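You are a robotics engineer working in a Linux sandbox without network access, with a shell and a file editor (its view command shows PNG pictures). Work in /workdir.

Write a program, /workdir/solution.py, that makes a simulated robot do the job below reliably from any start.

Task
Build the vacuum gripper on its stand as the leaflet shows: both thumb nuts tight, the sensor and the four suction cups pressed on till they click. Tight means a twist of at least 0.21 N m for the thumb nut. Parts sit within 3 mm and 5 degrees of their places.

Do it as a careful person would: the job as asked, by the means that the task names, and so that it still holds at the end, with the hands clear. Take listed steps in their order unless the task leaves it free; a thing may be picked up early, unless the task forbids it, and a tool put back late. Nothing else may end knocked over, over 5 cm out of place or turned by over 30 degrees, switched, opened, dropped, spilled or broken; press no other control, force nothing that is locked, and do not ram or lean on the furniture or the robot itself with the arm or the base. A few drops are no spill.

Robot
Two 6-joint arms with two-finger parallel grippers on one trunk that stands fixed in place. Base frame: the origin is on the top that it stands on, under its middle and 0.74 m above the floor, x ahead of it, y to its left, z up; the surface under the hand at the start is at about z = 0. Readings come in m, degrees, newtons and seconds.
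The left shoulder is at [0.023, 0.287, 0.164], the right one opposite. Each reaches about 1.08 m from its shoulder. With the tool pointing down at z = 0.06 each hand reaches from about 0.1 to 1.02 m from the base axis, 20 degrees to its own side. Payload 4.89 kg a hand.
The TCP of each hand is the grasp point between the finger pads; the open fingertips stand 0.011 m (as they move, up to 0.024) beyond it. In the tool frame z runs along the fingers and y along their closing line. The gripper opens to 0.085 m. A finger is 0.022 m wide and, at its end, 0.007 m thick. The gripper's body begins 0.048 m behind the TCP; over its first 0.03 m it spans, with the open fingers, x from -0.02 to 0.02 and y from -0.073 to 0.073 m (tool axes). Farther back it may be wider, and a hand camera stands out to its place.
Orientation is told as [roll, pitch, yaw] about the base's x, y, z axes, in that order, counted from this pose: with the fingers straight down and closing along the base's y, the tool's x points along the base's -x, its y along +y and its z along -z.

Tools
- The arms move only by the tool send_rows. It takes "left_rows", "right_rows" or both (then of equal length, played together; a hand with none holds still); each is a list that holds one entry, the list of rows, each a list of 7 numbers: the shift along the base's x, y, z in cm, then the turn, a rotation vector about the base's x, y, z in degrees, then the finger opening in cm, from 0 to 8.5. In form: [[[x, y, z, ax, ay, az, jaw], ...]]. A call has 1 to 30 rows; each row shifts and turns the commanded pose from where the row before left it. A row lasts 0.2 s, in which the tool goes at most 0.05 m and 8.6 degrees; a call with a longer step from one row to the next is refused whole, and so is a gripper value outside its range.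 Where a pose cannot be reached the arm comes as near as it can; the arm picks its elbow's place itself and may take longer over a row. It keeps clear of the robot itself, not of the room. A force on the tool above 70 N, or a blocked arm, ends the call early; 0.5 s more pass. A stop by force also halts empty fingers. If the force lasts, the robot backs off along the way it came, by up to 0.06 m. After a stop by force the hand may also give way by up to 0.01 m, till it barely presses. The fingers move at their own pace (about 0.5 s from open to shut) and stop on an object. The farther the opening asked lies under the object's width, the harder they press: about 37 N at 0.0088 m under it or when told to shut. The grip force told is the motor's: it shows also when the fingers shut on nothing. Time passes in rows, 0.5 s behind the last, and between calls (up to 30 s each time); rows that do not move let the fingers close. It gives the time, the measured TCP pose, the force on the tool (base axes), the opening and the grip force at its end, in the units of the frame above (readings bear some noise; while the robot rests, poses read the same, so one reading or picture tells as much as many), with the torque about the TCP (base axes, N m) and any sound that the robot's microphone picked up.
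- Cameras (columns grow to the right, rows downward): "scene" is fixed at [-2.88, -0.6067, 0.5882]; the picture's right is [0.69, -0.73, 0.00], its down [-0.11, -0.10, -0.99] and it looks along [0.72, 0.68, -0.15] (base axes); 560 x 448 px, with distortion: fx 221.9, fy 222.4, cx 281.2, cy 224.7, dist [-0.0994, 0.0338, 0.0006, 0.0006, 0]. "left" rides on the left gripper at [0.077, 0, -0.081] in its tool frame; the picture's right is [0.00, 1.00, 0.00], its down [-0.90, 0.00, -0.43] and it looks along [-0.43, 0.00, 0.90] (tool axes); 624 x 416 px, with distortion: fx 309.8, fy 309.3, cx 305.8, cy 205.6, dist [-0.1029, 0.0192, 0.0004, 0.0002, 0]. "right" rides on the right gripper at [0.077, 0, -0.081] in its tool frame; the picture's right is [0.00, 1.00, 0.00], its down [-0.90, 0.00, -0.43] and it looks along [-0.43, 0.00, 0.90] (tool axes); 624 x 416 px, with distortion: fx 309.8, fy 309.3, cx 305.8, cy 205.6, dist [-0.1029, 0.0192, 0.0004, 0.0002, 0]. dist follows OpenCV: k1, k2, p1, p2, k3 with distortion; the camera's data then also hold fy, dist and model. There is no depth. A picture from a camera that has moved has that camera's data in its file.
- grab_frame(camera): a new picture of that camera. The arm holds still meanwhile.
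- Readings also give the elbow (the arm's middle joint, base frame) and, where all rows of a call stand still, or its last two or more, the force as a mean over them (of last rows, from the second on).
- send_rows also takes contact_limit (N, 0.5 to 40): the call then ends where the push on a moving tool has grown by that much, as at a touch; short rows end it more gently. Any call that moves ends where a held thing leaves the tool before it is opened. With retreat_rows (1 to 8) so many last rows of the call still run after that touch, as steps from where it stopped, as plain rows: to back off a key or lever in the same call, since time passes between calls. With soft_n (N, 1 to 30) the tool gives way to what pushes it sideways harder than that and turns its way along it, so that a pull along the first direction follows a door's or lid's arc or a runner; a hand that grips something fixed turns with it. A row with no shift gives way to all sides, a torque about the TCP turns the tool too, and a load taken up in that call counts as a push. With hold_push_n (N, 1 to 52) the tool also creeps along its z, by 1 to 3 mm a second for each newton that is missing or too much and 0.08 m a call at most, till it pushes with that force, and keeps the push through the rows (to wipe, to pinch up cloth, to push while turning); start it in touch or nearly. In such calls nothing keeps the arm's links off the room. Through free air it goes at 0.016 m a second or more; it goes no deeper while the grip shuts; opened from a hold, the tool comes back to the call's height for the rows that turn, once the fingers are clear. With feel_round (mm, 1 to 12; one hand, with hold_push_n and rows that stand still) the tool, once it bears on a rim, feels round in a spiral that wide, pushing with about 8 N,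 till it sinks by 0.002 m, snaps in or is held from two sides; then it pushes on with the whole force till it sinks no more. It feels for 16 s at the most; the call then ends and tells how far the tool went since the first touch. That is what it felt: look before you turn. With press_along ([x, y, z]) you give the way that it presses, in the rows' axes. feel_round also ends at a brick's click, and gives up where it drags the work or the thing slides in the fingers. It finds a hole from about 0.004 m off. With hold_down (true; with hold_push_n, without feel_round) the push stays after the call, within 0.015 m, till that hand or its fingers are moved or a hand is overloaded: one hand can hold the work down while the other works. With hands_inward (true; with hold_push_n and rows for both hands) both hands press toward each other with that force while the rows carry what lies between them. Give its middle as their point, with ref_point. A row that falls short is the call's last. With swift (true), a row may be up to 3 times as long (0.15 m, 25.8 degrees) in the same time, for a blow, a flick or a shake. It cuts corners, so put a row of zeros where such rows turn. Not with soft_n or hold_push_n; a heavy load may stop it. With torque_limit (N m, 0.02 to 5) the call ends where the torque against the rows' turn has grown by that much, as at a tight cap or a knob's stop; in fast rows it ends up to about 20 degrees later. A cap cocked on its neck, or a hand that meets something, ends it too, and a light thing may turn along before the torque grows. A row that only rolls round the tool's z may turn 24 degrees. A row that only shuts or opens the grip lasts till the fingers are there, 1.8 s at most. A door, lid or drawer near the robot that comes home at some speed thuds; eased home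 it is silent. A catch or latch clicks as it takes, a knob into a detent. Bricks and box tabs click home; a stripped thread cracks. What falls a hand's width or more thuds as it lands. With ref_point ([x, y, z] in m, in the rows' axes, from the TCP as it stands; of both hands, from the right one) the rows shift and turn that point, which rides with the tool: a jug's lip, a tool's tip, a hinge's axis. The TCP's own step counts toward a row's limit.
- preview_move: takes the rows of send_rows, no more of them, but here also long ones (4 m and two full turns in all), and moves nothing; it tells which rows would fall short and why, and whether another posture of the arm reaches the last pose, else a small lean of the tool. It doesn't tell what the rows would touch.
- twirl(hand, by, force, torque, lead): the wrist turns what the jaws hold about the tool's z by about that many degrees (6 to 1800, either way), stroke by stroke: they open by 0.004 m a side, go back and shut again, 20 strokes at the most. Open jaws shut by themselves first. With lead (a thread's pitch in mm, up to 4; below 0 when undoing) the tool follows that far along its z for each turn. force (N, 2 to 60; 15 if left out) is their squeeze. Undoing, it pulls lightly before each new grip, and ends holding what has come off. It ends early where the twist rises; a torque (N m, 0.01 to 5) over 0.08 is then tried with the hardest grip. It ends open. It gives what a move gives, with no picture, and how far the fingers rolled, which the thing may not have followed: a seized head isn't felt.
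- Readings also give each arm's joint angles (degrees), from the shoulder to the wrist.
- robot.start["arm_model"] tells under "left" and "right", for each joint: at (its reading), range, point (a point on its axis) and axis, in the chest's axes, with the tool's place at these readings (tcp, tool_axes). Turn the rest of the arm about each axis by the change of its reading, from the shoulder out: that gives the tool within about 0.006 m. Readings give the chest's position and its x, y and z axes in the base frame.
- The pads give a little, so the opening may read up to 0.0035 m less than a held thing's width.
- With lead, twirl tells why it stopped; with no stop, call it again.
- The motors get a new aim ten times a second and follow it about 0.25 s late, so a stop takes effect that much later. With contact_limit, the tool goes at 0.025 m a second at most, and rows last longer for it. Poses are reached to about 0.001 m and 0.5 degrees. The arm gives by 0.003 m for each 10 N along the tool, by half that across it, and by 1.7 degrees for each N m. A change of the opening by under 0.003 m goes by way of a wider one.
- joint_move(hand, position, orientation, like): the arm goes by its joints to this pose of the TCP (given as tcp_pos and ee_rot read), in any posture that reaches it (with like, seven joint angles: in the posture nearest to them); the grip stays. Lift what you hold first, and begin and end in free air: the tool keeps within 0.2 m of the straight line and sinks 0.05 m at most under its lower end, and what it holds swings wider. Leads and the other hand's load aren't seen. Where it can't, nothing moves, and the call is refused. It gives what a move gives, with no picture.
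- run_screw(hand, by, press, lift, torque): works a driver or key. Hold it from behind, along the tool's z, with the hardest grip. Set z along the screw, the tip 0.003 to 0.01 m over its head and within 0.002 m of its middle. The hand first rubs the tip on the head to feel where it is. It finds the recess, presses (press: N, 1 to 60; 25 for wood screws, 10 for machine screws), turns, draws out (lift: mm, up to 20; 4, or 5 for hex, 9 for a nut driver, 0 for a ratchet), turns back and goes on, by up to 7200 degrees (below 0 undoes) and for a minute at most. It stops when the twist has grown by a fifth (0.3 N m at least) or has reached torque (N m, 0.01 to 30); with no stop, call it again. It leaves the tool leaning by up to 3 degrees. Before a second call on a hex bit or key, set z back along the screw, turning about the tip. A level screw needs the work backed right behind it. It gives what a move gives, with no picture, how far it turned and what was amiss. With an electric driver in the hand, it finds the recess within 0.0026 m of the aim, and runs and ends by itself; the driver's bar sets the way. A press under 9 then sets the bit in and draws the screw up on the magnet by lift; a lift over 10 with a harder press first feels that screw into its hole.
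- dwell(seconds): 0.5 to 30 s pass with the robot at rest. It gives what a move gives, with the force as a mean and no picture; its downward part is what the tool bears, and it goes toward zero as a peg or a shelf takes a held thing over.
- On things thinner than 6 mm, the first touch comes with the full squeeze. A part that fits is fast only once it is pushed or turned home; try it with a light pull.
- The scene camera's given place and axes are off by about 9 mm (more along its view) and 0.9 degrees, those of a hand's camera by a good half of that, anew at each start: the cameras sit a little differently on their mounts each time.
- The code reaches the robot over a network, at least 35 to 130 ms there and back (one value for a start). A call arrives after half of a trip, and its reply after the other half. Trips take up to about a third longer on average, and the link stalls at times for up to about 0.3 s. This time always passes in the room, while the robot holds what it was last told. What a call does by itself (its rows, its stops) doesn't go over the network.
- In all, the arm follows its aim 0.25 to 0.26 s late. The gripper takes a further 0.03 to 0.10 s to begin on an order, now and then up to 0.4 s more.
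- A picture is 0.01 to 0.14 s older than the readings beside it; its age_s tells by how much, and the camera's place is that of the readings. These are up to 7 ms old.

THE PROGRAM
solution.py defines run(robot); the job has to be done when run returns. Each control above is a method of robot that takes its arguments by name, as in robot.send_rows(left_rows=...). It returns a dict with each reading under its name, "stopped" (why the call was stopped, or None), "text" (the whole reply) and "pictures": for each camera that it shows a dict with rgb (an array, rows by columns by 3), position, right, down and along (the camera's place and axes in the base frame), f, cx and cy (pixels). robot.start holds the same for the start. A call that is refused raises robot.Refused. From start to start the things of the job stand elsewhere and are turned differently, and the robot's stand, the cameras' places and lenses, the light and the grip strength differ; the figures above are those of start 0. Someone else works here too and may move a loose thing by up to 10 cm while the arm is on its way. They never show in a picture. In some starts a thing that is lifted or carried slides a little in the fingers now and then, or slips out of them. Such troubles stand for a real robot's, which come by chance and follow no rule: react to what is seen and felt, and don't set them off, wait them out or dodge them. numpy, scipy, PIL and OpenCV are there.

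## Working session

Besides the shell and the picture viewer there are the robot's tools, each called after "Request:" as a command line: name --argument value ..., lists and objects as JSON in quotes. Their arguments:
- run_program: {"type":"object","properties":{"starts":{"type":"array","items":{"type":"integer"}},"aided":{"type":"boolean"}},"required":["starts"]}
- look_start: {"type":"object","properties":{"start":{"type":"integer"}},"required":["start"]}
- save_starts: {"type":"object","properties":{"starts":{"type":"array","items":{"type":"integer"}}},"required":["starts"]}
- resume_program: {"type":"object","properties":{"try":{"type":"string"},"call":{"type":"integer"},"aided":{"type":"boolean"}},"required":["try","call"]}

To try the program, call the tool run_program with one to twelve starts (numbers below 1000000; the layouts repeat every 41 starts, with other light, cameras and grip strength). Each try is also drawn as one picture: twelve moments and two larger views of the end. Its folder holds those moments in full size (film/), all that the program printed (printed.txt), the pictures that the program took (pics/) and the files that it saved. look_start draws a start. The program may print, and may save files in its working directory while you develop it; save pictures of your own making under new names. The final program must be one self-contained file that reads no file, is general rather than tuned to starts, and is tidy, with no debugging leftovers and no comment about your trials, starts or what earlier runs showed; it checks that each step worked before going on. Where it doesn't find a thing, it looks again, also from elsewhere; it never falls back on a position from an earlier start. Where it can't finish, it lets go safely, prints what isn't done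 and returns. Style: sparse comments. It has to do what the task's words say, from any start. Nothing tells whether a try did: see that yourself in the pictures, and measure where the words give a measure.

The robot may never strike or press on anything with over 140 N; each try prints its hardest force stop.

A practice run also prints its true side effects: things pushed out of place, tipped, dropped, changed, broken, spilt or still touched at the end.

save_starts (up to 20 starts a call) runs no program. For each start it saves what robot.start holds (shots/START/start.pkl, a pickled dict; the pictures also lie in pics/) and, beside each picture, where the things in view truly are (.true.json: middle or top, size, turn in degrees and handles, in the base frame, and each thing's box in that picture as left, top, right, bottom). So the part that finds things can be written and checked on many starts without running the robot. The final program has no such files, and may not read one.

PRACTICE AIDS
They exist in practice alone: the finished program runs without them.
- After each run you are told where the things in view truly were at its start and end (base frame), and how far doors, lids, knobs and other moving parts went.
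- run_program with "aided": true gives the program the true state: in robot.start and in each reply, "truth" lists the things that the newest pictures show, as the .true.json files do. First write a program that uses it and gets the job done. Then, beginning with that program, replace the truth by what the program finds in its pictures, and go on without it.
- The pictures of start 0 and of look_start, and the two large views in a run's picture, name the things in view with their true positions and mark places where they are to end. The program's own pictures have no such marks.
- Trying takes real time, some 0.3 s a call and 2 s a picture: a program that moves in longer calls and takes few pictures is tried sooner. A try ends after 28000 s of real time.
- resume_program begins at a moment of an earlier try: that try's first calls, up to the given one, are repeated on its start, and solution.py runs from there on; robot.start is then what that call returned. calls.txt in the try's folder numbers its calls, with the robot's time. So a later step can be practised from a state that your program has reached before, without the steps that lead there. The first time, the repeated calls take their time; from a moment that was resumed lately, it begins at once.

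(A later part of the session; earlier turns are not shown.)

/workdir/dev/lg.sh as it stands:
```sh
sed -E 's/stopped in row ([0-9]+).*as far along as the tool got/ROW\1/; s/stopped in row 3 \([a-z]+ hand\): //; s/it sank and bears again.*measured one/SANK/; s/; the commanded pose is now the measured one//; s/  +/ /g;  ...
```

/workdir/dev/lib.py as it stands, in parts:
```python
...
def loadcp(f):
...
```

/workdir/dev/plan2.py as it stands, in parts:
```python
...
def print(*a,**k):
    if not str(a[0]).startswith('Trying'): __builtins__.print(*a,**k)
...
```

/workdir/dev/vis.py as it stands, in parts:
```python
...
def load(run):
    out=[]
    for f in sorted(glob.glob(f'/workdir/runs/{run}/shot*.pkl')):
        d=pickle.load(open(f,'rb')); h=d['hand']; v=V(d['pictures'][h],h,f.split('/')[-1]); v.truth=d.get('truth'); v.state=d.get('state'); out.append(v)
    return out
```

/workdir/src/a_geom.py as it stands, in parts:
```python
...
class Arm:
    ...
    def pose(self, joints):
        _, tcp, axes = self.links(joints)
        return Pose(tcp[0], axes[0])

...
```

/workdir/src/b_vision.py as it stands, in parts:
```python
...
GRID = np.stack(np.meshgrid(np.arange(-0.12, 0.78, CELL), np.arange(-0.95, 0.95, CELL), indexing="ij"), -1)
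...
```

Request:
run_program --starts '[9,10,11,12]' --aided true

```text
start 9: the program ran to its end; ended at 1847 s after 704 calls; force stops 1, the hardest at 70 N; side effects: vg nut1 on the floor; picture: runs/028_start9/film.png
truly, at the start (base frame, m): gripper frame middle [0.394, 0.414, 0.017], turned -18.0 degrees; thumb nut middle [0.344, -0.261, 0.01], turned 173.0 degrees; thumb nut middle [0.209, -0.298, 0.01], turned -99.0 degrees; carton sensor middle [0.465, -0.047, 0.019], turned 163.0 degrees; suction cup middle [0.454, 0.203, 0.021], turned 155.0 degrees; suction cup middle [0.207, -0.16, 0.021], turned -121.0 degrees; suction cup middle [0.481, 0.1, 0.021], turned -138.0 degrees; suction cup middle [0.345, -0.018, 0.021], turned 116.0 degrees; sensor rest middle [0.4, -0.11, 0.007], turned -90.0 degrees; leaflet middle [0.656, 0.153, 0.133], turned -88.0 degrees
truly, at the end (base frame, m): gripper frame middle [0.296, 0.15, 0.063], turned -90.0 degrees; thumb nut middle [0.455, 0.299, 0.015], turned 1.0 degrees; carton sensor middle [0.465, -0.047, 0.019], turned 163.0 degrees; suction cup middle [0.446, 0.19, 0.021], turned 159.0 degrees; suction cup middle [0.481, 0.1, 0.021], turned -138.0 degrees; suction cup middle [0.345, -0.018, 0.021], turned 116.0 degrees; sensor rest middle [0.4, -0.11, 0.007], turned -90.0 degrees; leaflet middle [0.656, 0.153, 0.133], turned -88.0 degrees
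Trying again: the frame slipped out of the fingers.
Trying again: the frame slipped out of the fingers.
Trying again: the nut slipped out of the fingers.
Trying again: the left hand did not arrive (out of reach).
Trying again: no free way for the left arm.
Trying again: the left hand did not arrive (out of reach).
Trying again: no free way for the right arm.
Trying again: the nut slipped out of the fingers.
Trying again: the left hand did not arrive (stopped in row 3 (left hand): the force on the tool passed its limit at 70 N (the readings are from after the stop); the commanded pose is now the measured one).
Trying again: the nut slipped out of the fingers.
Trying again: the nut does not lie as it did.
Stopped: no free way for the left arm. Not done: thumb nut 1.

start 10: the program ran to its end; ended at 306 s after 200 calls; force stops 0; side effects: none; picture: runs/028_start10/film.png
truly, at the start (base frame, m): gripper frame middle [0.267, 0.095, 0.017], turned -144.0 degrees; thumb nut middle [0.31, -0.474, 0.01], turned 125.0 degrees; carton sensor middle [0.39, -0.297, 0.019], turned 89.0 degrees; suction cup middle [0.246, -0.698, 0.021], turned -96.0 degrees; suction cup middle [0.358, -0.378, 0.021], turned -143.0 degrees; suction cup middle [0.503, -0.528, 0.021], turned -43.0 degrees; suction cup middle [0.389, -0.092, 0.021], turned 26.0 degrees; sensor rest middle [0.4, -0.46, 0.007], turned -90.0 degrees; leaflet middle [0.613, -0.229, 0.133], turned -88.0 degrees; parts bin middle [0.675, -0.66, 0.038], turned -92.0 degrees
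truly, at the end (base frame, m): gripper frame middle [0.325, -0.077, 0.059], turned -123.0 degrees; thumb nut middle [0.31, -0.474, 0.01], turned 125.0 degrees; thumb nut middle [0.107, -0.21, 0.01], turned 13.0 degrees; carton sensor middle [0.425, -0.245, 0.019], turned 89.0 degrees; suction cup middle [0.246, -0.698, 0.021], turned -96.0 degrees; suction cup middle [0.358, -0.378, 0.021], turned -143.0 degrees; suction cup middle [0.503, -0.528, 0.021], turned -43.0 degrees; suction cup middle [0.422, -0.153, 0.021], turned 21.0 degrees; leaflet middle [0.613, -0.229, 0.133], turned -88.0 degrees; sensor rest middle [0.4, -0.46, 0.007], turned -90.0 degrees
Trying again: the frame slipped out of the fingers.
Trying again: the frame slipped out of the fingers.
Trying again: the place of the frame is out of reach.
Trying again: the place of the frame is out of reach.
Trying again: the place of the frame is out of reach.
Trying again: the place of the frame is out of reach.
Trying again: the place of the frame is out of reach.
Trying again: the place of the frame is out of reach.
Trying again: the place of the frame is out of reach.
Stopped: the place of the frame is out of reach. Not done: the frame, thumb nut 1.

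start 11: the program ran to its end; ended at 350 s after 227 calls; force stops 0; side effects: none; picture: runs/028_start11/film.png
truly, at the start (base frame, m): gripper frame middle [0.369, 0.339, 0.017], turned -130.0 degrees; suction cup middle [0.42, 0.073, 0.021], turned 70.0 degrees; parts bin middle [0.675, -0.36, 0.038], turned -92.0 degrees; leaflet middle [0.639, 0.046, 0.133], turned -93.0 degrees; sensor rest middle [0.4, -0.16, 0.007], turned -90.0 degrees; parts bin middle [0.675, -0.5, 0.038], turned -87.0 degrees
truly, at the end (base frame, m): gripper frame middle [0.268, 0.133, 0.063], turned 91.0 degrees; suction cup middle [0.191, 0.128, 0.021], turned 31.0 degrees; suction cup middle [0.42, 0.073, 0.021], turned 70.0 degrees; suction cup middle [0.161, 0.049, 0.021], turned -169.0 degrees; sensor rest middle [0.4, -0.16, 0.007], turned -90.0 degrees; leaflet middle [0.639, 0.046, 0.133], turned -93.0 degrees
Trying again: the frame slipped out of the fingers.
Trying again: the frame slipped out of the fingers.
Trying again: the frame slipped out of the fingers.
Trying again: the frame slipped out of the fingers.
Trying again: the place of the frame is out of reach.
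Trying again: the place of the frame is out of reach.
Trying again: the place of the frame is out of reach.
Trying again: the place of the frame is out of reach.
Trying again: the place of the frame is out of reach.
Stopped: the place of the frame is out of reach. Not done: the frame, thumb nut 1.

start 12: the program ran to its end; ended at 312 s after 185 calls; force stops 3, the hardest at 99 N; side effects: none; picture: runs/028_start12/film.png
truly, at the start (base frame, m): gripper frame middle [0.123, 0.212, 0.017], turned -179.0 degrees; suction cup middle [0.305, -0.191, 0.021], turned -91.0 degrees; suction cup middle [0.401, -0.227, 0.021], turned -106.0 degrees; parts bin middle [0.525, -0.6, 0.038], turned -87.0 degrees; leaflet middle [0.415, 0.116, 0.133], turned -90.0 degrees; parts bin middle [0.525, -0.46, 0.038], turned -92.0 degrees; sensor rest middle [0.25, -0.26, 0.007], turned -90.0 degrees
truly, at the end (base frame, m): gripper frame middle [0.19, 0.159, 0.054], turned -139.0 degrees; suction cup middle [0.401, -0.227, 0.021], turned -106.0 degrees; suction cup middle [0.223, -0.371, 0.021], turned -96.0 degrees; suction cup middle [0.361, -0.341, 0.021], turned -7.0 degrees; leaflet middle [0.416, 0.116, 0.133], turned -90.0 degrees; sensor rest middle [0.25, -0.26, 0.007], turned -90.0 degrees
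Trying again: the left hand did not arrive (stopped in row 4 (left hand): the force on the tool passed its limit at 70 N (the readings are from after the stop); the commanded pose is now the measured one).
Trying again: the frame slipped out of the fingers.
Trying again: the frame slipped out of the fingers.
Trying again: the place of the frame is out of reach.
Trying again: the place of the frame is out of reach.
Trying again: the place of the frame is out of reach.
Trying again: the place of the frame is out of reach.
Trying again: the place of the frame is out of reach.
Trying again: the place of the frame is out of reach.
Stopped: the place of the frame is out of reach. Not done: the frame, thumb nut 1.
```

```bash
cd /workdir; W=330 sh dev/lg.sh runs/028_start12/log.txt | head -42 | uniq
```

```text
[0] STEP finding the stand and the parts 0.0 []
[56] STEP the frame 106.9 [('f', 12, 21), ('c', 16, -15), ('c', 31, -19), ('c', 40, -23), ('s', 5, -29), ('n', 4, -19), ('n', 11, -22), ('c', 22, -37), ('n', 49, -30)]
[63] picked cup left 0.0451 0.045 0
[69] put cup 0 0 [0.36 -0.342 0. ] 0.3 ROW24
[72] ! None stopped in row 23 (left hand): the force on the tool passed its limit at 99 N (the readings are from after the stop)
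[72] miss [-554.9 660.8 26.9 -11.9 0.7 122. ] [0.0486 0.8435 0.3721] [13.1, 8.1, 0.0, 84.1, 99.8, 96.1, -0.4] [-110.2, -11.6, 0.0, 96.5, 84.5, 89.8, -0.2] [0.9, 0.5, 2.3] ["left joints allow a turn about the tool's z of: [170.0, -170.0]", 'stops so far: 1, the hardest at 99 N', 'stopped in row 23 (left hand): the force on the to
[73] ! None stopped in row 4 (left hand): the force on the tool passed its limit at 70 N (the readings are from after the stop)
[73] miss [-562.2 594.4 21.2 -14.3 0.9 115.2] [0.0486 0.8435 0.3721] [6.8, 4.8, 0.0, 87.7, 102.4, 96.8, -0.2] [-110.2, -11.6, 0.0, 96.5, 84.5, 89.8, -0.2] [-0.2, 0.0, -0.6] ["left joints allow a turn about the tool's z of: [170.0, -170.0]", 'stops so far: 2, the hardest at 99 N', 'stopped in row 4 (left hand): the force on the t
[73] TROUBLE the left hand did not arrive (stopped in row 4 (left hand): the force on the tool passed its limit at 70 N (the readings are from after the stop))
[80] ! None stopped in row 6 (left hand): the force on the tool passed its limit at 70 N (the readings are from after the stop)
[80] miss [-563.6 461.3 13.7 -15.7 1.2 103. ] [0.0486 0.8435 0.3721] [-7.4, 0.3, 0.0, 92.2, 104.9, 96.1, -2.1] [-110.2, -11.6, 0.0, 96.5, 84.5, 89.8, -0.2] [-0.6, 0.1, 0.4] ["left joints allow a turn about the tool's z of: [170.0, -170.0]", 'stops so far: 3, the hardest at 99 N', 'stopped in row 6 (left hand): the force on the t
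[89] picked frame right 0.0339 0.034 0
[91] DROP frame [0.1226 0.2117 0.1266]
[92] TROUBLE the frame slipped out of the fingers
[111] examine frame [0.1227 0.2117 0.017 ] 4 [0.1231 0.2135 0.017 ] 0 0 1 0.85 True
[111] truth [([0.123, 0.213, 0.017], 0, -179.0)]
[118] picked frame right 0.0343 0.034 0
[121] DROP frame [0.1957 0.1379 0.2405]
[122] TROUBLE the frame slipped out of the fingers
[137] examine frame [0.1957 0.1379 0.017 ] 3 [0.1901 0.1596 0.0537] 18 42 41 0.83 True
[137] truth [([0.19, 0.159, 0.054], 18, -139.0)]
[137] TROUBLE the place of the frame is out of reach
[143] TROUBLE the place of the frame is out of reach
[149] TROUBLE the place of the frame is out of reach
[155] TROUBLE the place of the frame is out of reach
[161] TROUBLE the place of the frame is out of reach
[167] TROUBLE the place of the frame is out of reach
[173] TROUBLE the place of the frame is out of reach
```

View /workdir/runs/028_start12/film.png

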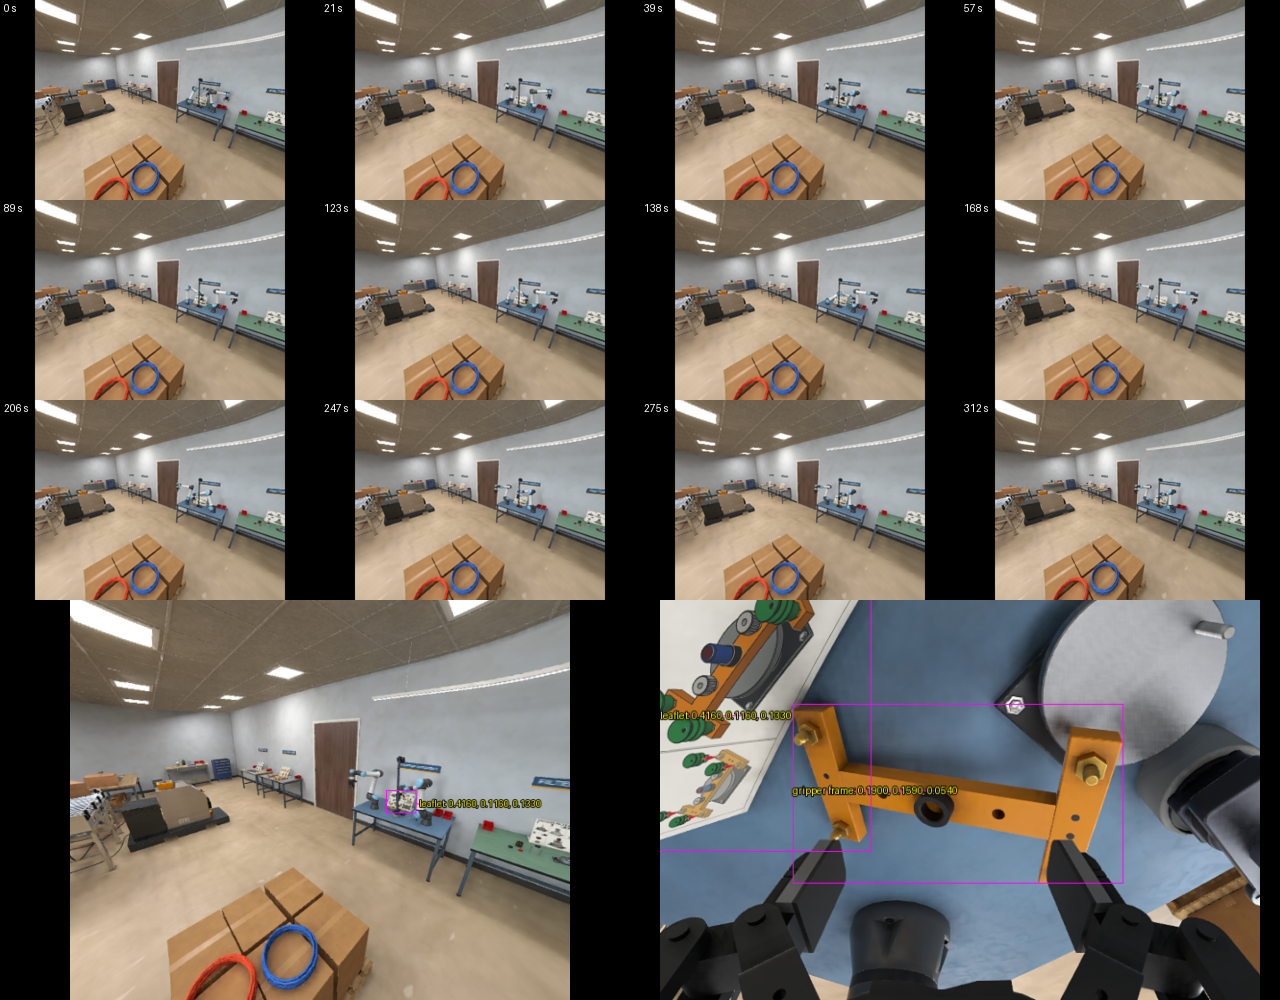

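```bash
cd /workdir && for r in 10 11; do W=150 sh dev/lg.sh runs/028_start$r/log.txt | grep -v "out of reach" | tail -n +3; done; W=230 sh dev/lg.sh runs/028_start9/log.txt | tail -n +3 | sed -E 's/\["(left|right) joints.*//' | head -90
```

```text
[66] picked sensor right 0.025 0.025 0
[72] put sensor 0 0 [0.424 -0.246 0. ] -0.1 ROW24
[81] picked cup right 0.0449 0.045 0
[87] put cup 0 0 [0.424 -0.15 0. ] 0.2 ROW24
[96] picked frame right 0.0337 0.034 0
[98] DROP frame [0.2674 0.095 0.1269]
[99] TROUBLE the frame slipped out of the fingers
[117] examine frame [0.2674 0.095 0.017 ] 4 [0.269 0.0963 0.017 ] 0 0 37 0.84 True
[117] truth [([0.269, 0.097, 0.017], 0, -143.0)]
[124] picked frame right 0.034 0.034 0
[127] DROP frame [0.3139 -0.115 0.1763]
[128] TROUBLE the frame slipped out of the fingers
[146] examine frame [0.3139 -0.115 0.017 ] 4 [0.3246 -0.0771 0.0593] 21 57 57 0.85 True
[146] truth [([0.325, -0.077, 0.059], 21, -123.0)]
[63] picked nut left 0.0288 0.029 0
[69] put nut 0 0 [0.2 -0.086 0. ] -0.1 ROW24
[78] picked frame left 0.034 0.034 0
[80] DROP frame [0.3683 0.3366 0.1267]
[81] TROUBLE the frame slipped out of the fingers
[99] examine frame [0.3683 0.3365 0.017 ] 4 [0.3671 0.3409 0.017 ] 0 0 50 0.86 True
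[99] truth [([0.367, 0.34, 0.017], 0, -130.0)]
[106] picked frame left 0.034 0.034 0
[109] ! thud None
[109] DROP frame [0.349 0.1968 0.1582]
[110] TROUBLE the frame slipped out of the fingers
[128] examine frame [0.349 0.1968 0.017 ] 4 [0.3562 0.2154 0.017 ] 0 0 -24 0.86 True
[128] truth [([0.356, 0.215, 0.017], 0, 156.0)]
[135] picked frame left 0.034 0.034 20
[137] ! None stopped in row 6 (left hand): the held thing left the tool
[137] TROUBLE the frame slipped out of the fingers
[155] examine frame [0.3954 0.1989 0.017 ] 4 [0.3615 0.2158 0.017 ] 0 0 -24 0.84 True
[155] truth [([0.361, 0.215, 0.017], 0, 156.0)]
[162] picked frame left 0.0339 0.034 0
[166] DROP frame [0.2968 0.0986 0.1631]
[167] TROUBLE the frame slipped out of the fingers
[185] examine frame [0.2968 0.0986 0.052 ] 4 [0.2678 0.1334 0.063 ] 0 0 91 0.84 True
[185] truth [([0.268, 0.133, 0.063], 0, 91.0)]
[63] picked frame left 0.0342 0.034 0
[65] DROP frame [0.394 0.4155 0.1128]
[66] TROUBLE the frame slipped out of the fingers
[84] examine frame [0.394 0.4155 0.017 ] 4 [0.3941 0.4143 0.017 ] 0 0 -18 0.86 True
[84] truth [([0.394, 0.414, 0.017], 0, -18.0)]
[91] picked frame left 0.0339 0.034 0
[94] DROP frame [0.3585 0.2389 0.1575]
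[95] TROUBLE the frame slipped out of the fingers
[113] examine frame [0.3585 0.2389 0.017 ] 4 [0.3641 0.2692 0.0424] 11 110 121 0.87 True
[113] truth [([0.364, 0.269, 0.043], 11, -58.0)]
[120] picked frame left 0.0337 0.034 9
[125] grip frame 0.0 0.78
[132] over [0.7 0. -0.1 0.3 -0.1 0.1] [-0.3, -0.7, -2.9] ROW30 ['']
[134] STEP thumb nut 1 239.5 [('c', 34, -2), ('c', 46, 20), ('c', 48, 10), ('s', 46, -5), ('c', 21, -16), ('n', 21, -30), ('n', 34, -26)]
[142] picked nut right 0.0298 0.03 0
[148] ! thud, thud None
[148] DROP nut [0.2902 0.1074 0.127 ]
[149] ! thud, thud None
[149] TROUBLE the nut slipped out of the fingers
[167] examine nut [0.2902 0.1074 0.0695] 4 [0.2502 0.1484 0.0148] 90 30 30 -0.2 False
[167] flat [0.3359 0.0605 0.0715] 0 0.31
[167] truth []
[184] miss [11.6 6.7 -9.9 9.7 -10.1 -6.6] [-0.1579 0.1339 0.1587] [115.9, 4.2, 0.0, 110.6, 86.5, 103.2, -19.9] [-55.2, -12.0, 0.0, 96.7, 84.5, 89.9, -0.4] [0.1, 0.8, 0.2] ["left hand out of reach, approached as far as the arm can:
[184] TROUBLE the left hand did not arrive (out of reach)
[202] examine nut [0.2902 0.1074 0.0695] 4 [0.3522 0.1524 0.0148] 90 13 13 -0.17 False
[202] flat [0.3463 0.0613 0.0785] 0 0.3
[202] truth []
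[212] examine nut [0.1993 -0.5027 0.018 ] 3 [0.1996 -0.5707 0.0148] 90 -137 -137 1.0 False
[212] flat [0.2495 -0.5599 0.0095] 180 0.15
[212] truth []
[223] examine nut [-0.0559 0.1019 0.018 ] 3 [-0.0995 0.1473 0.0148] 90 -12 -12 1.0 False
[223] flat [-0.0776 0.0448 0.0095] 0 0.09
[223] truth []
[223] TROUBLE no free way for the left arm
[241] examine nut [0.2902 0.1074 0.0695] 4 [0.3302 0.1454 0.0608] 90 -57 -57 -0.2 False
[241] flat [0.2524 0.0551 0.0715] 180 0.3
[241] truth []
[250] examine nut [-0.0558 0.1044 0.018 ] 3 [-0.0958 0.1621 0.0148] 90 -4 -4 0.93 False
[250] flat [-0.0774 0.0458 0.0095] 0 0.1
[250] truth []
[261] examine nut [0.0109 -0.2067 0.018 ] 3 [0.0173 -0.2227 0.0148] 90 79 79 -0.6 False
[261] flat [-0.0516 -0.2178 0.0095] 180 0.04
[261] truth []
[294] examine nut [0.2667 0.0658 0.018 ] 3 [0.2597 0.0958 0.0148] 90 86 86 -0.2 False
[294] flat [0.242 0.0313 0.0095] 0 0.28
[294] truth []
[308] examine nut [0.7355 0.8318 0.018 ] 1 [0.6955 0.9068 0.0148] 90 -165 -165 1.0 False
[308] flat [0.786 0.7972 0.0095] 180 0.36
[308] truth []
[320] examine nut [0.2949 0.1504 0.081 ] 4 [0.3489 0.1701 0.0208] 90 19 19 -0.14 False
[320] flat [0.3265 0.0954 0.0155] 0 0.25
[320] truth []
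[339] examine nut [-0.0525 -0.1079 0.018 ] 5 [-0.0912 -0.0689 0.0148] 90 138 138 0.91 False
[339] flat [-0.0793 -0.0502 0.0095] 0 0.07
[339] truth []
[351] examine nut [0.2948 0.0604 0.071 ] 4 [0.2558 0.1098 0.0208] 90 -152 -152 -0.23 False
[351] flat [0.2333 0.0394 0.0155] 0 0.27
[351] truth []
[365] miss [7.5 6.9 -153.1 2.2 -5. 10.8] [-0.0797 0.1235 0.1679] [96.9, -15.6, 0.0, 104.9, 75.8, 95.8, -33.8] [-54.8, -12.0, 0.0, 97.1, 85.1, 90.4, 0.0] [0.5, 1.0, 0.4] ["left hand out of reach, approached as far as the arm can: r
[365] TROUBLE the left hand did not arrive (out of reach)
[383] examine nut [0.2902 0.1074 0.0695] 4 [0.3389 0.1097 0.0208] 90 114 114 -0.25 False
[383] flat [0.3462 0.0621 0.0785] 180 0.3
[383] truth []
[402] examine nut [-0.0497 -0.1211 0.018 ] 5 [-0.0957 -0.0851 0.0148] 90 157 157 0.97 False
[402] flat [-0.0704 -0.0616 0.0095] 0 0.08
[402] truth []
[433] examine nut [-0.0618 -0.2976 0.018 ] 3 [-0.1018 -0.2326 0.0148] 90 59 59 0.94 True
[433] flat [-0.0863 -0.2715 0.0095] 0 0.12
[433] truth []
[433] TROUBLE no free way for the right arm
[450] picked nut left 0.0295 0.03 0
[454] ! thud None
[454] DROP nut [0.296 0.101 0.1785]
[455] TROUBLE the nut slipped out of the fingers
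[461] truth []
[493] examine nut [0.2657 0.066 0.018 ] 3 [0.2954 0.0984 0.0838] 90 121 121 -0.03 False
[493] flat [0.2947 0.1003 0.0785] 0 0.78
[493] truth [([0.295, 0.1, 0.079], 0, -167.0)]
[502] picked nut left 0.0292 0.03 0
[504] ! None the force on the tool passed its limit at 70 N (the readings are from after the stop)
[504] miss [-0.3 -1.6 113.6 0.1 -0.3 0. ] [0.2948 0.1001 0.218 ] [33.6, -4.9, 0.0, 132.8, 127.7, 89.8, -56.4] [-54.8, -12.5, 0.0, 97.5, 85.2, 90.2, 0.0] [0.7, -0.6, 0.8] 
[504] TROUBLE the left hand did not arrive (the force on the tool passed its limit at 70 N (the readings are from after the stop))
[513] put nut 0 0 [0.264 -0.054 0. ] 4.1 ROW21
[523] picked nut right 0.0299 0.03 0
[529] DROP nut [0.2981 0.0985 0.1225]
[530] TROUBLE the nut slipped out of the fingers
[536] truth []
[547] examine nut [0.4122 0.0803 0.018 ] 3 [0.4132 0.0856 0.0148] 90 150 150 0.75 True
[547] flat [0.4119 0.086 0.0095] 180 0.85
[547] truth [([0.412, 0.086, 0.01], 180, -110.0)]
```

```bash
cd /workdir && W=200 sh dev/lg.sh runs/028_start9/log.txt | tail -n +93 | grep -v "truth \[\]\|flat" | sed -E 's/\["(left|right) joints.*//' | head -30; cat > /tmp/a.py <<'E'
exec(open('/workdir/dev/lib.py').read())
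for run in ('028_start12','028_start9','028_start10','027_start3','027_start6'):
    f=sorted(glob.glob(f'/workdir/runs/{run}/cp*.pkl'))[1]; d=loadcp(f); b=np.unpackbits(d['bare'])[:GRID[...,0].size].reshape(GRID.shape[:2]).astype(bool)
    s=d['stand'].pose.p; xs=GRID[:,0,0][b.sum(1)>60]; ys=GRID[0,:,1][b.sum(0)>40]
    print(run,s.round(3),'x',(xs[[0,-1]]-s[0]).round(3),'y',(ys[[0,-1]]-s[1]).round(3),[round(b[0]-s[0],2) for b in d['furniture'] if b[-1]>0.26])
for n in range(20):
    try: S=pickle.load(open(f'/workdir/shots/{n}/start.pkl','rb'))
    except Exception: continue
    T=[t for f in glob.glob(f'/workdir/shots/{n}/pics/*.true.json') for t in json.load(open(f))['things']]
    r=[t['centre'][:2] for t in T if t['name']=='sensor rest'][:1]; l=[t['centre'][:2] for t in T if t['name']=='leaflet'][:1]
    print(n,r,l,np.round(S['left_tcp_pos'],2),np.round(S['right_tcp_pos'],2))
E
python3 /tmp/a.py
```

```text
[555] picked nut left 0.0295 0.029 29
[561] put nut 90 61 [0.456 0.298 0. ] 0.1 ROW23
[572] examine nut [0.456 0.298 0.0147] 3 [0.4557 0.3003 0.0148] 90 -90 -90 0.62 True
[572] truth [([0.455, 0.299, 0.015], 90, 1.0)]
[578] measure nut [-0.1066 -0.2408 0.0148] [-0.1066 -0.2408 0.0148] 0.0 False
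[578] TROUBLE the nut does not lie as it did
[596] examine nut [-0.1018 -0.2326 0.0148] 4 [-0.1238 -0.2576 0.0148] 90 54 54 0.85 False
[622] examine nut [0.4706 0.8375 0.018 ] 4 [0.4806 0.8842 0.0148] 90 -34 -34 0.7 False
[634] examine nut [0.5174 0.8375 0.018 ] 4 [0.5187 0.8849 0.0148] 90 -27 -27 0.7 False
[652] examine nut [0.264 0.0664 0.018 ] 3 [0.2604 0.0914 0.0148] 90 84 84 -0.2 False
[671] examine nut [-0.0486 0.1129 0.018 ] 5 [-0.1056 0.1219 0.0148] 90 175 175 0.99 False
[692] examine nut [0.2949 0.1504 0.081 ] 4 [0.3492 0.1691 0.0208] 90 19 19 -0.15 False
[692] TROUBLE no free way for the left arm
028_start12 [0.145 0.    0.   ] x [-0.265  0.487] y [-0.766  0.698] [np.float64(0.33)]
028_start9 [0.295 0.15  0.   ] x [-0.367  0.481] y [-0.84   0.692] [np.float64(0.43)]
028_start10 [ 0.295 -0.2    0.   ] x [-0.367  0.481] y [-0.694  0.698] [np.float64(0.38)]
027_start3 [0.245 0.    0.   ] x [-0.365  0.487] y [-0.766  0.694] [np.float64(0.37)]
027_start6 [ 0.295 -0.     0.   ] x [-0.367  0.481] y [-0.766  0.694] [np.float64(0.44)]
0 [] [[0.59, 0.177]] [0.54 0.15 0.28] [ 0.61 -0.26  0.27]
1 [[0.4, -0.26]] [[0.63, 0.125]] [0.56 0.07 0.33] [ 0.45 -0.41  0.3 ]
2 [[0.4, -0.16]] [[0.591, 0.17]] [0.56 0.42 0.35] [ 0.56 -0.07  0.34]
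3 [[0.35, -0.26]] [[0.553, 0.113]] [0.62 0.02 0.29] [ 0.45 -0.46  0.3 ]
4 [[0.4, -0.26]] [[0.61, -0.071]] [0.54 0.26 0.27] [ 0.51 -0.23  0.32]
5 [[0.4, -0.21]] [[0.644, 0.001]] [0.55 0.27 0.34] [ 0.6  -0.18  0.3 ]
6 [[0.4, -0.26]] [[0.662, 0.131]] [0.54 0.13 0.33] [ 0.6  -0.48  0.33]
7 [[0.4, -0.36]] [[0.538, 0.02]] [0.56 0.01 0.33] [ 0.54 -0.57  0.37]
8 [[0.4, -0.36]] [[0.666, -0.056]] [ 0.39 -0.04  0.37] [ 0.43 -0.48  0.3 ]
9 [[0.4, -0.11]] [[0.656, 0.153]] [0.54 0.46 0.35] [ 0.39 -0.01  0.37]
10 [[0.4, -0.46]] [[0.613, -0.229]] [ 0.38 -0.07  0.29] [ 0.47 -0.49  0.3 ]
11 [[0.4, -0.16]] [[0.639, 0.046]] [0.51 0.23 0.36] [ 0.59 -0.22  0.33]
12 [[0.25, -0.26]] [[0.415, 0.116]] [ 0.47 -0.09  0.29] [ 0.41 -0.63  0.28]
13 [[0.4, -0.06]] [[0.612, 0.276]] [0.62 0.46 0.33] [ 0.55 -0.08  0.27]
14 [[0.4, -0.21]] [[0.642, 0.099]] [0.55 0.1  0.27] [ 0.47 -0.44  0.36]
15 [[0.4, -0.16]] [[0.621, 0.044]] [0.58 0.24 0.35] [ 0.52 -0.22  0.29]
16 [[0.4, -0.36]] [[0.608, 0.006]] [ 0.47 -0.01  0.28] [ 0.45 -0.48  0.29]
17 [] [[0.524, -0.009]] [0.53 0.28 0.28] [ 0.55 -0.13  0.29]
18 [[0.4, -0.16]] [[0.558, 0.079]] [0.51 0.43 0.36] [ 0.54 -0.17  0.35]
19 [[0.4, -0.11]] [[0.646, 0.213]] [0.58 0.3  0.31] [ 0.55 -0.13  0.33]
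```

```bash
cd /workdir; ls; ls src dev runs | head -100; wc -l src/*.py; cat src/a_geom.py
```

```text
__pycache__
bak
dev
pics
runs
shots
solution.py
src
start0
dev:
_res.py
am.py
ba1.py
base.py
cal0.pkl
col.py
dbg.py
ed.py
edge.py
lay.py
lg.sh
lib.py
m1.py
m2.py
m3.py
m4.py
m5.py
m6.py
mk.sh
mock.py
mont.py
plan.py
plan2.py
res.py
t1.py
t10.py
t11.py
t12.py
t13.py
t14.py
t15.py
t16.py
t2.py
t3.py
t4.py
t5.py
t6.py
t7.py
t8.py
t9.py
vis.py
x.py
x_desc.py
x_drop.py
x_nonut.py
x_s1.py
x_s2.py
x_self.py
x_slip.py
x_slip2.py

runs:
002_start1
003_start0
004_start0
005_start0
006_start0
007_start0
008_start0
009_start0
010_start1
010_start10
010_start11
010_start12
010_start2
010_start3
010_start4
010_start5
010_start6
010_start7
010_start8
010_start9
011_start0
012_start0
013_start0
014_start0
015_start0
016_start0
017_start0
018_start0
019_start0
020_start0
020_start1
020_start2
020_start3
021_start0
021_start1
021_start2
021_start3
022_start5
022_start6
022_start7
022_start9
023_start0
023_start1
023_start4
023_start8
024_start0
024_start1
  350 src/a_geom.py
  465 src/b_vision.py
  246 src/c_robot.py
  625 src/d_job.py
 1686 total
"""Build the vacuum gripper: frame on the stand, two thumb nuts, the sensor and four suction cups."""
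from collections import namedtuple
from contextlib import suppress
from functools import lru_cache
from itertools import compress, product
from operator import itemgetter

import cv2
import numpy as np
from scipy.ndimage import map_coordinates, maximum_filter
from scipy.optimize import least_squares
from scipy.sparse.csgraph import shortest_path
from scipy.spatial.transform import Rotation

HANDS = ("left", "right")
UP = np.array([0.0, 0.0, 1.0])

# Sizes in metres. A part is held at the height "hold" of its axis, with the TCP "back" behind that place.
# Its silhouette is looked for at the tilts (degrees).
Shape = namedtuple("Shape", "radius height hold back count tilts")
SHAPES = {
    "frame": Shape(0.139, 0.034, 0.0125, 0.015, 1, (0,)),
    "nut": Shape(0.015, 0.019, 0.017, 0.012, 2, (90,)),
    "sensor": Shape(0.0125, 0.038, 0.027, 0.013, 1, (0, 90, 180)),
    "cup": Shape(0.023, 0.042, 0.031, 0.004, 4, (0, 64, 84, 180)),
}
# The round parts as convex pieces, each a list of rings (height, radius).
PROFILES = {
    "nut": [[(0, 0.009), (0.007, 0.009)], [(0.007, 0.0148), (0.019, 0.0148)]],
    "sensor": [[(0, 0.008), (0.013, 0.009)], [(0.013, 0.0125), (0.036, 0.0125), (0.038, 0.009)]],
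    "cup": [[(0, 0.012), (0.013, 0.012)], [(0.013, 0.012), (0.018, 0.0205), (0.023, 0.014)],
            [(0.023, 0.014), (0.028, 0.0205), (0.034, 0.015)], [(0.034, 0.015), (0.0415, 0.0228)]],
}
PLATE_TOP, DISC_RADIUS, DISC_TOP, STUD_TOP, STUD_X = 0.006, 0.063, 0.046, 0.070, 0.05
BAR_TOP, SOCKET_TOP, CUP_SEAT, BARB_TOP = 0.016, 0.028, 0.022, 0.034
BARBS = list(product((-0.105, 0.105), (-0.0525, 0.0525)))
FRAME_BARS = ((0.0, 0.09, 0.017), (-0.105, 0.015, 0.07), (0.105, 0.015, 0.07))


class Trouble(Exception):
    """A step did not work out; it may be tried again."""


# ---------------------------------------------------------------- geometry

def turn(yaw):
    c, s = np.cos(yaw), np.sin(yaw)
    return np.array([[c, -s, 0], [s, c, 0], [0, 0, 1]])


def rotvec(vector):
    return Rotation.from_rotvec(vector).as_matrix()


class Pose:
    def __init__(self, p, R=np.eye(3)):
        self.p, self.R = np.array(p, float), R

    def __matmul__(self, other):
        return Pose(self(other.p), self.R @ other.R)

    def __call__(self, points):
        return np.asarray(points) @ self.R.T + self.p

    def inverse(self):
        return Pose(-self.R.T @ self.p, self.R.T)

    def shifted(self, shift):
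        return Pose(self.p + shift, self.R)

    def raised(self, height):
        return self.shifted(height * UP)

    def backed(self, distance):
        """A tool's pose drawn back along its fingers."""
        return self.shifted(-distance * self.R[:, 2])

    def step_to(self, other):
        return np.r_[other.p - self.p, Rotation.from_matrix(other.R @ self.R.T).as_rotvec()]

    def stepped(self, step):
        return Pose(self.p + step[:3], rotvec(step[3:]) @ self.R)

    @property
    def yaw(self):
        return np.arctan2(-self.R[0, 1], self.R[1, 1])

    @property
    def tilt(self):
        return np.arccos(np.clip(self.R[2, 2], -1, 1))

    @property
    def upright(self):
        return self.tilt < 0.01


def flat(x, y, yaw=0.0, z=0.0):
    return Pose([x, y, z], turn(yaw))


def tipped(angle):
    return Pose([0, 0, 0], rotvec([0, angle, 0]))


def tool_rotation(yaw, lean=0.0):
    """Fingers down; a positive lean tips them toward the camera's side."""
    return turn(yaw) @ rotvec([0, lean, 0]) @ np.diag([-1.0, 1.0, -1.0])


def apart(a, b):
    return float(np.hypot(a[0] - b[0], a[1] - b[1]))


def block(pose, x, y, half_x, half_y, rounding, bottom, top):
    """An upright box with rounded corners, given in the axes of a flat pose."""
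    cx, cy, z = pose([x, y, 0])
    return [cx, cy, pose.yaw, half_x, half_y, rounding, z + bottom, z + top]


def block_distance(points, blocks):
    b = np.array(blocks)
    dx, dy, z = points[..., 0, None] - b[:, 0], points[..., 1, None] - b[:, 1], points[..., 2, None]
    c, s = np.cos(b[:, 2]), np.sin(b[:, 2])
    u, v = abs(c * dx + s * dy) - b[:, 3], abs(c * dy - s * dx) - b[:, 4]
    side = np.hypot(np.maximum(u, 0), np.maximum(v, 0)) + np.minimum(np.maximum(u, v), 0) - b[:, 5]
    level = np.maximum(b[:, 6] - z, z - b[:, 7])
    outside = np.hypot(np.maximum(side, 0), np.maximum(level, 0))
    return (outside + np.minimum(np.maximum(side, level), 0)).min(-1)


def in_sight(point, eye, blocks):
    return block_distance(point + np.linspace(0, 0.6, 40)[:, None] * (eye - point), blocks).min() > 0.002


def circle(x, y, z, radius, count):
    """Points and tangents."""
    angles = np.linspace(0, 2 * np.pi, count, endpoint=False)
    out = np.c_[np.cos(angles), np.sin(angles), 0 * angles]
    return [x, y, z] + radius * out, np.cross(UP, out)


def block_points(b):
    """Points round a block's foot and top."""
    x, y, yaw, half_x, half_y, rounding, bottom, top = b
    out = circle(0, 0, 0, 1, 64)[0]
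    ring = flat(x, y, yaw)(out / abs(out).max(1, keepdims=True) * [half_x, half_y, 0] + rounding * out)
    return np.vstack([ring + bottom * UP, ring + top * UP])


@lru_cache
def pieces_of(kind):
    """Convex point sets that make up a part, in its own axes."""
    if kind == "frame":
        return [block_points(b)[::8] for b in blocks_of(kind, flat(0, 0))[:len(FRAME_BARS)]]
    return [np.vstack([circle(0, 0, z, radius, 20)[0] for z, radius in rings]) for rings in PROFILES[kind]]


def points_of(kind, pose):
    return pose(np.vstack(pieces_of(kind)))


def middle_of(kind, pose):
    return pose(SHAPES[kind].height / 2 * UP)


def laid(kind, pose, level=0.0):
    """The pose raised or lowered until the part touches that level."""
    return pose.raised(level - points_of(kind, pose)[:, 2].min())


def overturned(kind, pose):
    return pose @ tipped(np.pi).raised(SHAPES[kind].height)


def blocks_of(kind, pose):
    if not pose.upright:
        if kind == "frame":
            return [block(flat(*pose(ball[:3])[:2]), 0, 0, 0, 0, ball[3], 0, pose(ball[:3])[2] + ball[3])
                    for ball in balls_of(kind)]
        points = points_of(kind, pose)
        middle, size, angle = cv2.minAreaRect(points[:, :2].astype(np.float32))
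        half_x, half_y = np.array(size) / 2 - 0.006
        return [block(flat(*middle, np.radians(angle)), 0, 0, half_x, half_y, 0.006, 0, points[:, 2].max())]
    if kind == "frame":
        return ([block(pose, x, 0, hx, hy, 0, 0, BAR_TOP) for x, hx, hy in FRAME_BARS]
                + [block(pose, x, y, 0, 0, 0.008, 0, BARB_TOP) for x, y in BARBS]
                + [block(pose, 0, 0, 0, 0, 0.015, 0, SOCKET_TOP)])
    if kind == "stand":
        return ([block(pose, 0, 0, 0.08, 0.05, 0, 0, PLATE_TOP), block(pose, 0, 0, 0, 0, 0.04, 0, DISC_TOP),
                 block(pose, 0, 0, 0, 0, DISC_RADIUS, 0.03, DISC_TOP)]
                + [block(pose, x, y, 0, 0, 0.008, 0, 0.014) for x, y in product((-0.068, 0.068), (-0.038, 0.038))]
                + [block(pose, x, 0, 0, 0, 0.004, DISC_TOP, STUD_TOP) for x in (-STUD_X, STUD_X)])
    if kind == "leaflet":
        return [block(pose, 0.097 + 0.075 * f, 0, 0.097 - 0.075 * f, 0.215, 0.012, 0, 0.265 * f + 0.04)
                for f in np.arange(0, 1, 0.125)]
    if kind == "rest":
        return [block(pose, 0, 0, 0, 0, 0.029, 0, 0.013)]
    return [block(pose, 0, 0, 0, 0, SHAPES[kind].radius, 0, SHAPES[kind].height)]


def balls_of(kind):
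    """Spheres (x, y, z, radius) that cover a part, in its own axes."""
    if kind != "frame":
        shape = SHAPES[kind]
        return np.array([[0, 0, shape.height / 2, max(shape.radius, shape.height / 2) + 0.002]])
    bar = [[x, 0, 0.014, 0.02] for x in np.linspace(-0.075, 0.075, 7)]
    ends = [[x, y, 0.014, 0.021] for x in (-0.105, 0.105) for y in np.linspace(-0.056, 0.056, 5)]
    return np.array(bar + ends)


def fingertip(opening):
    """How far the fingertips stand beyond the TCP."""
    return np.sqrt(0.057 ** 2 - (opening / 2 - 0.005) ** 2) - 0.032


PALM = 5


@lru_cache(1000)
def gripper_balls(opening):
    """Spheres that cover the gripper, in the tool's axes; the first PALM of them its body and its camera."""
    tip, half = fingertip(opening), opening / 2
    balls = [[0.082, 0, -0.098, 0.021], [0.052, 0, -0.114, 0.012], [-0.042, 0, -0.1, 0.024]]
    balls += [[0, 0, z, 0.04] for z in (-0.125, -0.165)]
    for s in (-1, 1):
        balls += [[x, s * (half + 0.006), tip - z, 0.007] for x in (-0.005, 0.005) for z in (0.007, 0.018, 0.03)]
        balls += [[0, s * (half + 0.008), tip - 0.043, 0.013], [0, s * (half + 0.018), tip - 0.06, 0.016],
                  [0, s * (0.04 + 0.4 * half), tip - 0.078, 0.016], [0, s * (0.046 + 0.2 * half), tip - 0.096, 0.017],
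                  [0, s * 0.02, -0.073, 0.026]]
    return np.array(balls)


def span(kind, held):
    """The width of a part between the fingers, for its pose in the tool's axes."""
    return 2 * FRAME_BARS[0][2] if kind == "frame" else round(np.ptp(points_of(kind, held)[:, 1]), 3)


def opening_for(kind, held):
    return span(kind, held) + 0.021


def ways_up(part, tool):
    """The directions that point up when a held part is upright, on its side and upside down."""
    axis, fingers = part.R[:, 2], tool.R[:, 2]
    side = axis * (axis @ fingers) - fingers
    return axis, side / (np.linalg.norm(side) + 1e-6), -axis


def way_up(pose):
    return int(np.digitize(pose.tilt, (0.6, 2.4)))


def rests(kind, held):
    """The poses in which a part that is held like this can be set down at the origin, the most upright first."""
    balls = gripper_balls(span(kind, held))
    for up in ways_up(held, flat(0, 0)):
        room = balls[:, :3] @ up - balls[:, 3] - (points_of(kind, held) @ up).min()
        if up[2] < -0.45 and room.min() > 0.002 and room[:PALM].min() > 0.006:
            x, y, z = held.R.T @ up
            pose = tipped(-np.arctan2(np.hypot(x, y), z)) @ flat(0, 0, -np.arctan2(y, x))
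            yield laid(kind, pose.shifted(-middle_of(kind, pose)))


def grasp_of(kind, pose, yaw=0.0, lean=0.0):
    """The tool's pose on a part. The fingertips clear the ground now and after the part's next quarter turn."""
    shape, points = SHAPES[kind], points_of(kind, pose)
    level = pose.R if kind == "frame" or pose.upright else turn(np.arctan2(*pose.R[1::-1, 2]))
    tool = Pose(pose(shape.hold * UP), level @ tool_rotation(yaw, lean)).backed(shape.back)
    across = (points - tool.p) @ tool.R[:, 1]
    tool = tool.shifted(tool.R[:, 1] * (across.min() + across.max()) / 2)
    for up in (level[:, 2], ways_up(pose, tool)[max(way_up(pose) - 1, 0)]):
        lack = (points @ up).min() + 0.0035 - (tool([[-0.011, 0, 0.024], [0.011, 0, 0.024]]) @ up).min()
        tool = tool.shifted(max(lack, 0) * up)
    return tool


MAST = np.array([[0, 0, 0.018, 0.054], [0, 0, 0.06, 0.04]]
                + [[x, y, 0.098, 0.015] for x in np.linspace(-0.1, 0.062, 10) for y in (-0.014, 0.014)]
                + [[-0.11 * (z - 0.1), 0, z, 0.022] for z in np.arange(0.13, 0.8, 0.03)])


class Arm:
    """Kinematics of one arm in its elbow-up posture; the left arm mirrors the right one."""
    UPPER, FORE, OFFSET, WRIST, HAND = 0.425, 0.392, 0.134, 0.1, 0.242
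    RADII = np.array([0.075, 0.062, 0.062, 0.062, 0.062] + [0.048] * 5 + [0.06] * 4
                     + [0.042] * 6 + [0.04] * 7)
    INNER, OUTER, WRIST_AND_PALM = slice(0, 10), slice(22, None), slice(20, len(RADII) + PALM)

    def __init__(self, hand, start):
        model = start["arm_model"][hand]
        self.base = np.array(model["point"][0]) + start["chest position"]
        self.limits = np.radians(np.delete(model["range"], 2, 0) + np.array([4, -4]))
        self.mirror = np.array([1, -1 if hand == "left" else 1, 1])

    def solve(self, pose):
        """The joint angles for a pose of the tool, or None."""
        x, z = pose.R[:, 0] * self.mirror, pose.R[:, 2] * self.mirror
        centre = (pose.p - self.base) * self.mirror - self.HAND * z
        reach = np.hypot(*centre[:2])
        if reach < self.OFFSET + 0.03:
            return None
        q1 = np.arctan2(centre[1], centre[0]) - np.arcsin(self.OFFSET / reach)
        out, side = turn(q1).T[:2]
        slope = np.arctan2(-z[2], z @ out)
        link = np.sin(slope) * out + np.cos(slope) * UP
        wrist = centre - self.WRIST * link
        a, b = wrist @ out, wrist[2]
        bend = (a * a + b * b - self.UPPER ** 2 - self.FORE ** 2) / (2 * self.UPPER * self.FORE)
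        if abs(bend) > 0.95 and bend > 0 or bend < -1:
            return None
        q3 = np.arccos(bend)
        q2 = np.arctan2(a, b) - np.arctan2(self.FORE * np.sin(q3), self.UPPER + self.FORE * bend)
        q = np.array([q1, q2, q3, q2 + q3 - slope + np.pi / 2, np.arccos(z @ side),
                      np.arctan2(x @ np.cross(link, z), -x @ link)])
        return q if np.all((q > self.limits[:, 0]) & (q < self.limits[:, 1])) else None

    def links(self, joints):
        """For rows of joint angles: the centres of the arm's spheres, the TCP and the tool's axes."""
        q1, q2, q3, q4, q5, q6 = np.atleast_2d(joints).T[..., None]
        out, side = np.hstack([np.cos(q1), np.sin(q1), 0 * q1]), np.hstack([-np.sin(q1), np.cos(q1), 0 * q1])

        def along(angle):
            return np.sin(angle) * out + np.cos(angle) * UP

        elbow = self.UPPER * along(q2)
        wrist = elbow + self.FORE * along(q2 + q3)
        link = along(q2 + q3 - q4 + np.pi / 2)
        z = np.sin(q5) * along(q2 + q3 - q4 + np.pi) + np.cos(q5) * side
        x = np.sin(q6) * np.cross(link, z) - np.cos(q6) * link
        centre = wrist + self.OFFSET * side + self.WRIST * link
        balls = [0 * out - h * UP for h in (0.14, 0.07, 0)] + [0.075 * side, 0.145 * side]
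        balls += [0.138 * side + f * elbow for f in np.linspace(0.18, 0.85, 5)]
        balls += [elbow + s * side for s in (0.145, 0.09, 0.04, 0)]
        balls += [elbow + f * (wrist - elbow) + 0.007 * side for f in np.linspace(0.18, 1, 6)]
        balls += [wrist + s * side for s in (-0.02, 0.07)] + [centre - s * link for s in (0.115, 0.06)]
        balls += [centre + s * z for s in (-0.035, 0, 0.04)]
        x, z = x * self.mirror, z * self.mirror
        return (np.stack(balls, 1) * self.mirror + self.base,
                centre * self.mirror + self.base + self.HAND * z, np.stack([x, np.cross(z, x), z], -1))

    def pose(self, joints):
        _, tcp, axes = self.links(joints)
        return Pose(tcp[0], axes[0])

    def balls(self, joints, tool_balls):
        centres, tcp, axes = self.links(joints)
        tool = tool_balls[:, :3] @ axes.transpose(0, 2, 1) + tcp[:, None]
        return np.concatenate([centres, tool], 1), np.r_[self.RADII, tool_balls[:, 3]]
```

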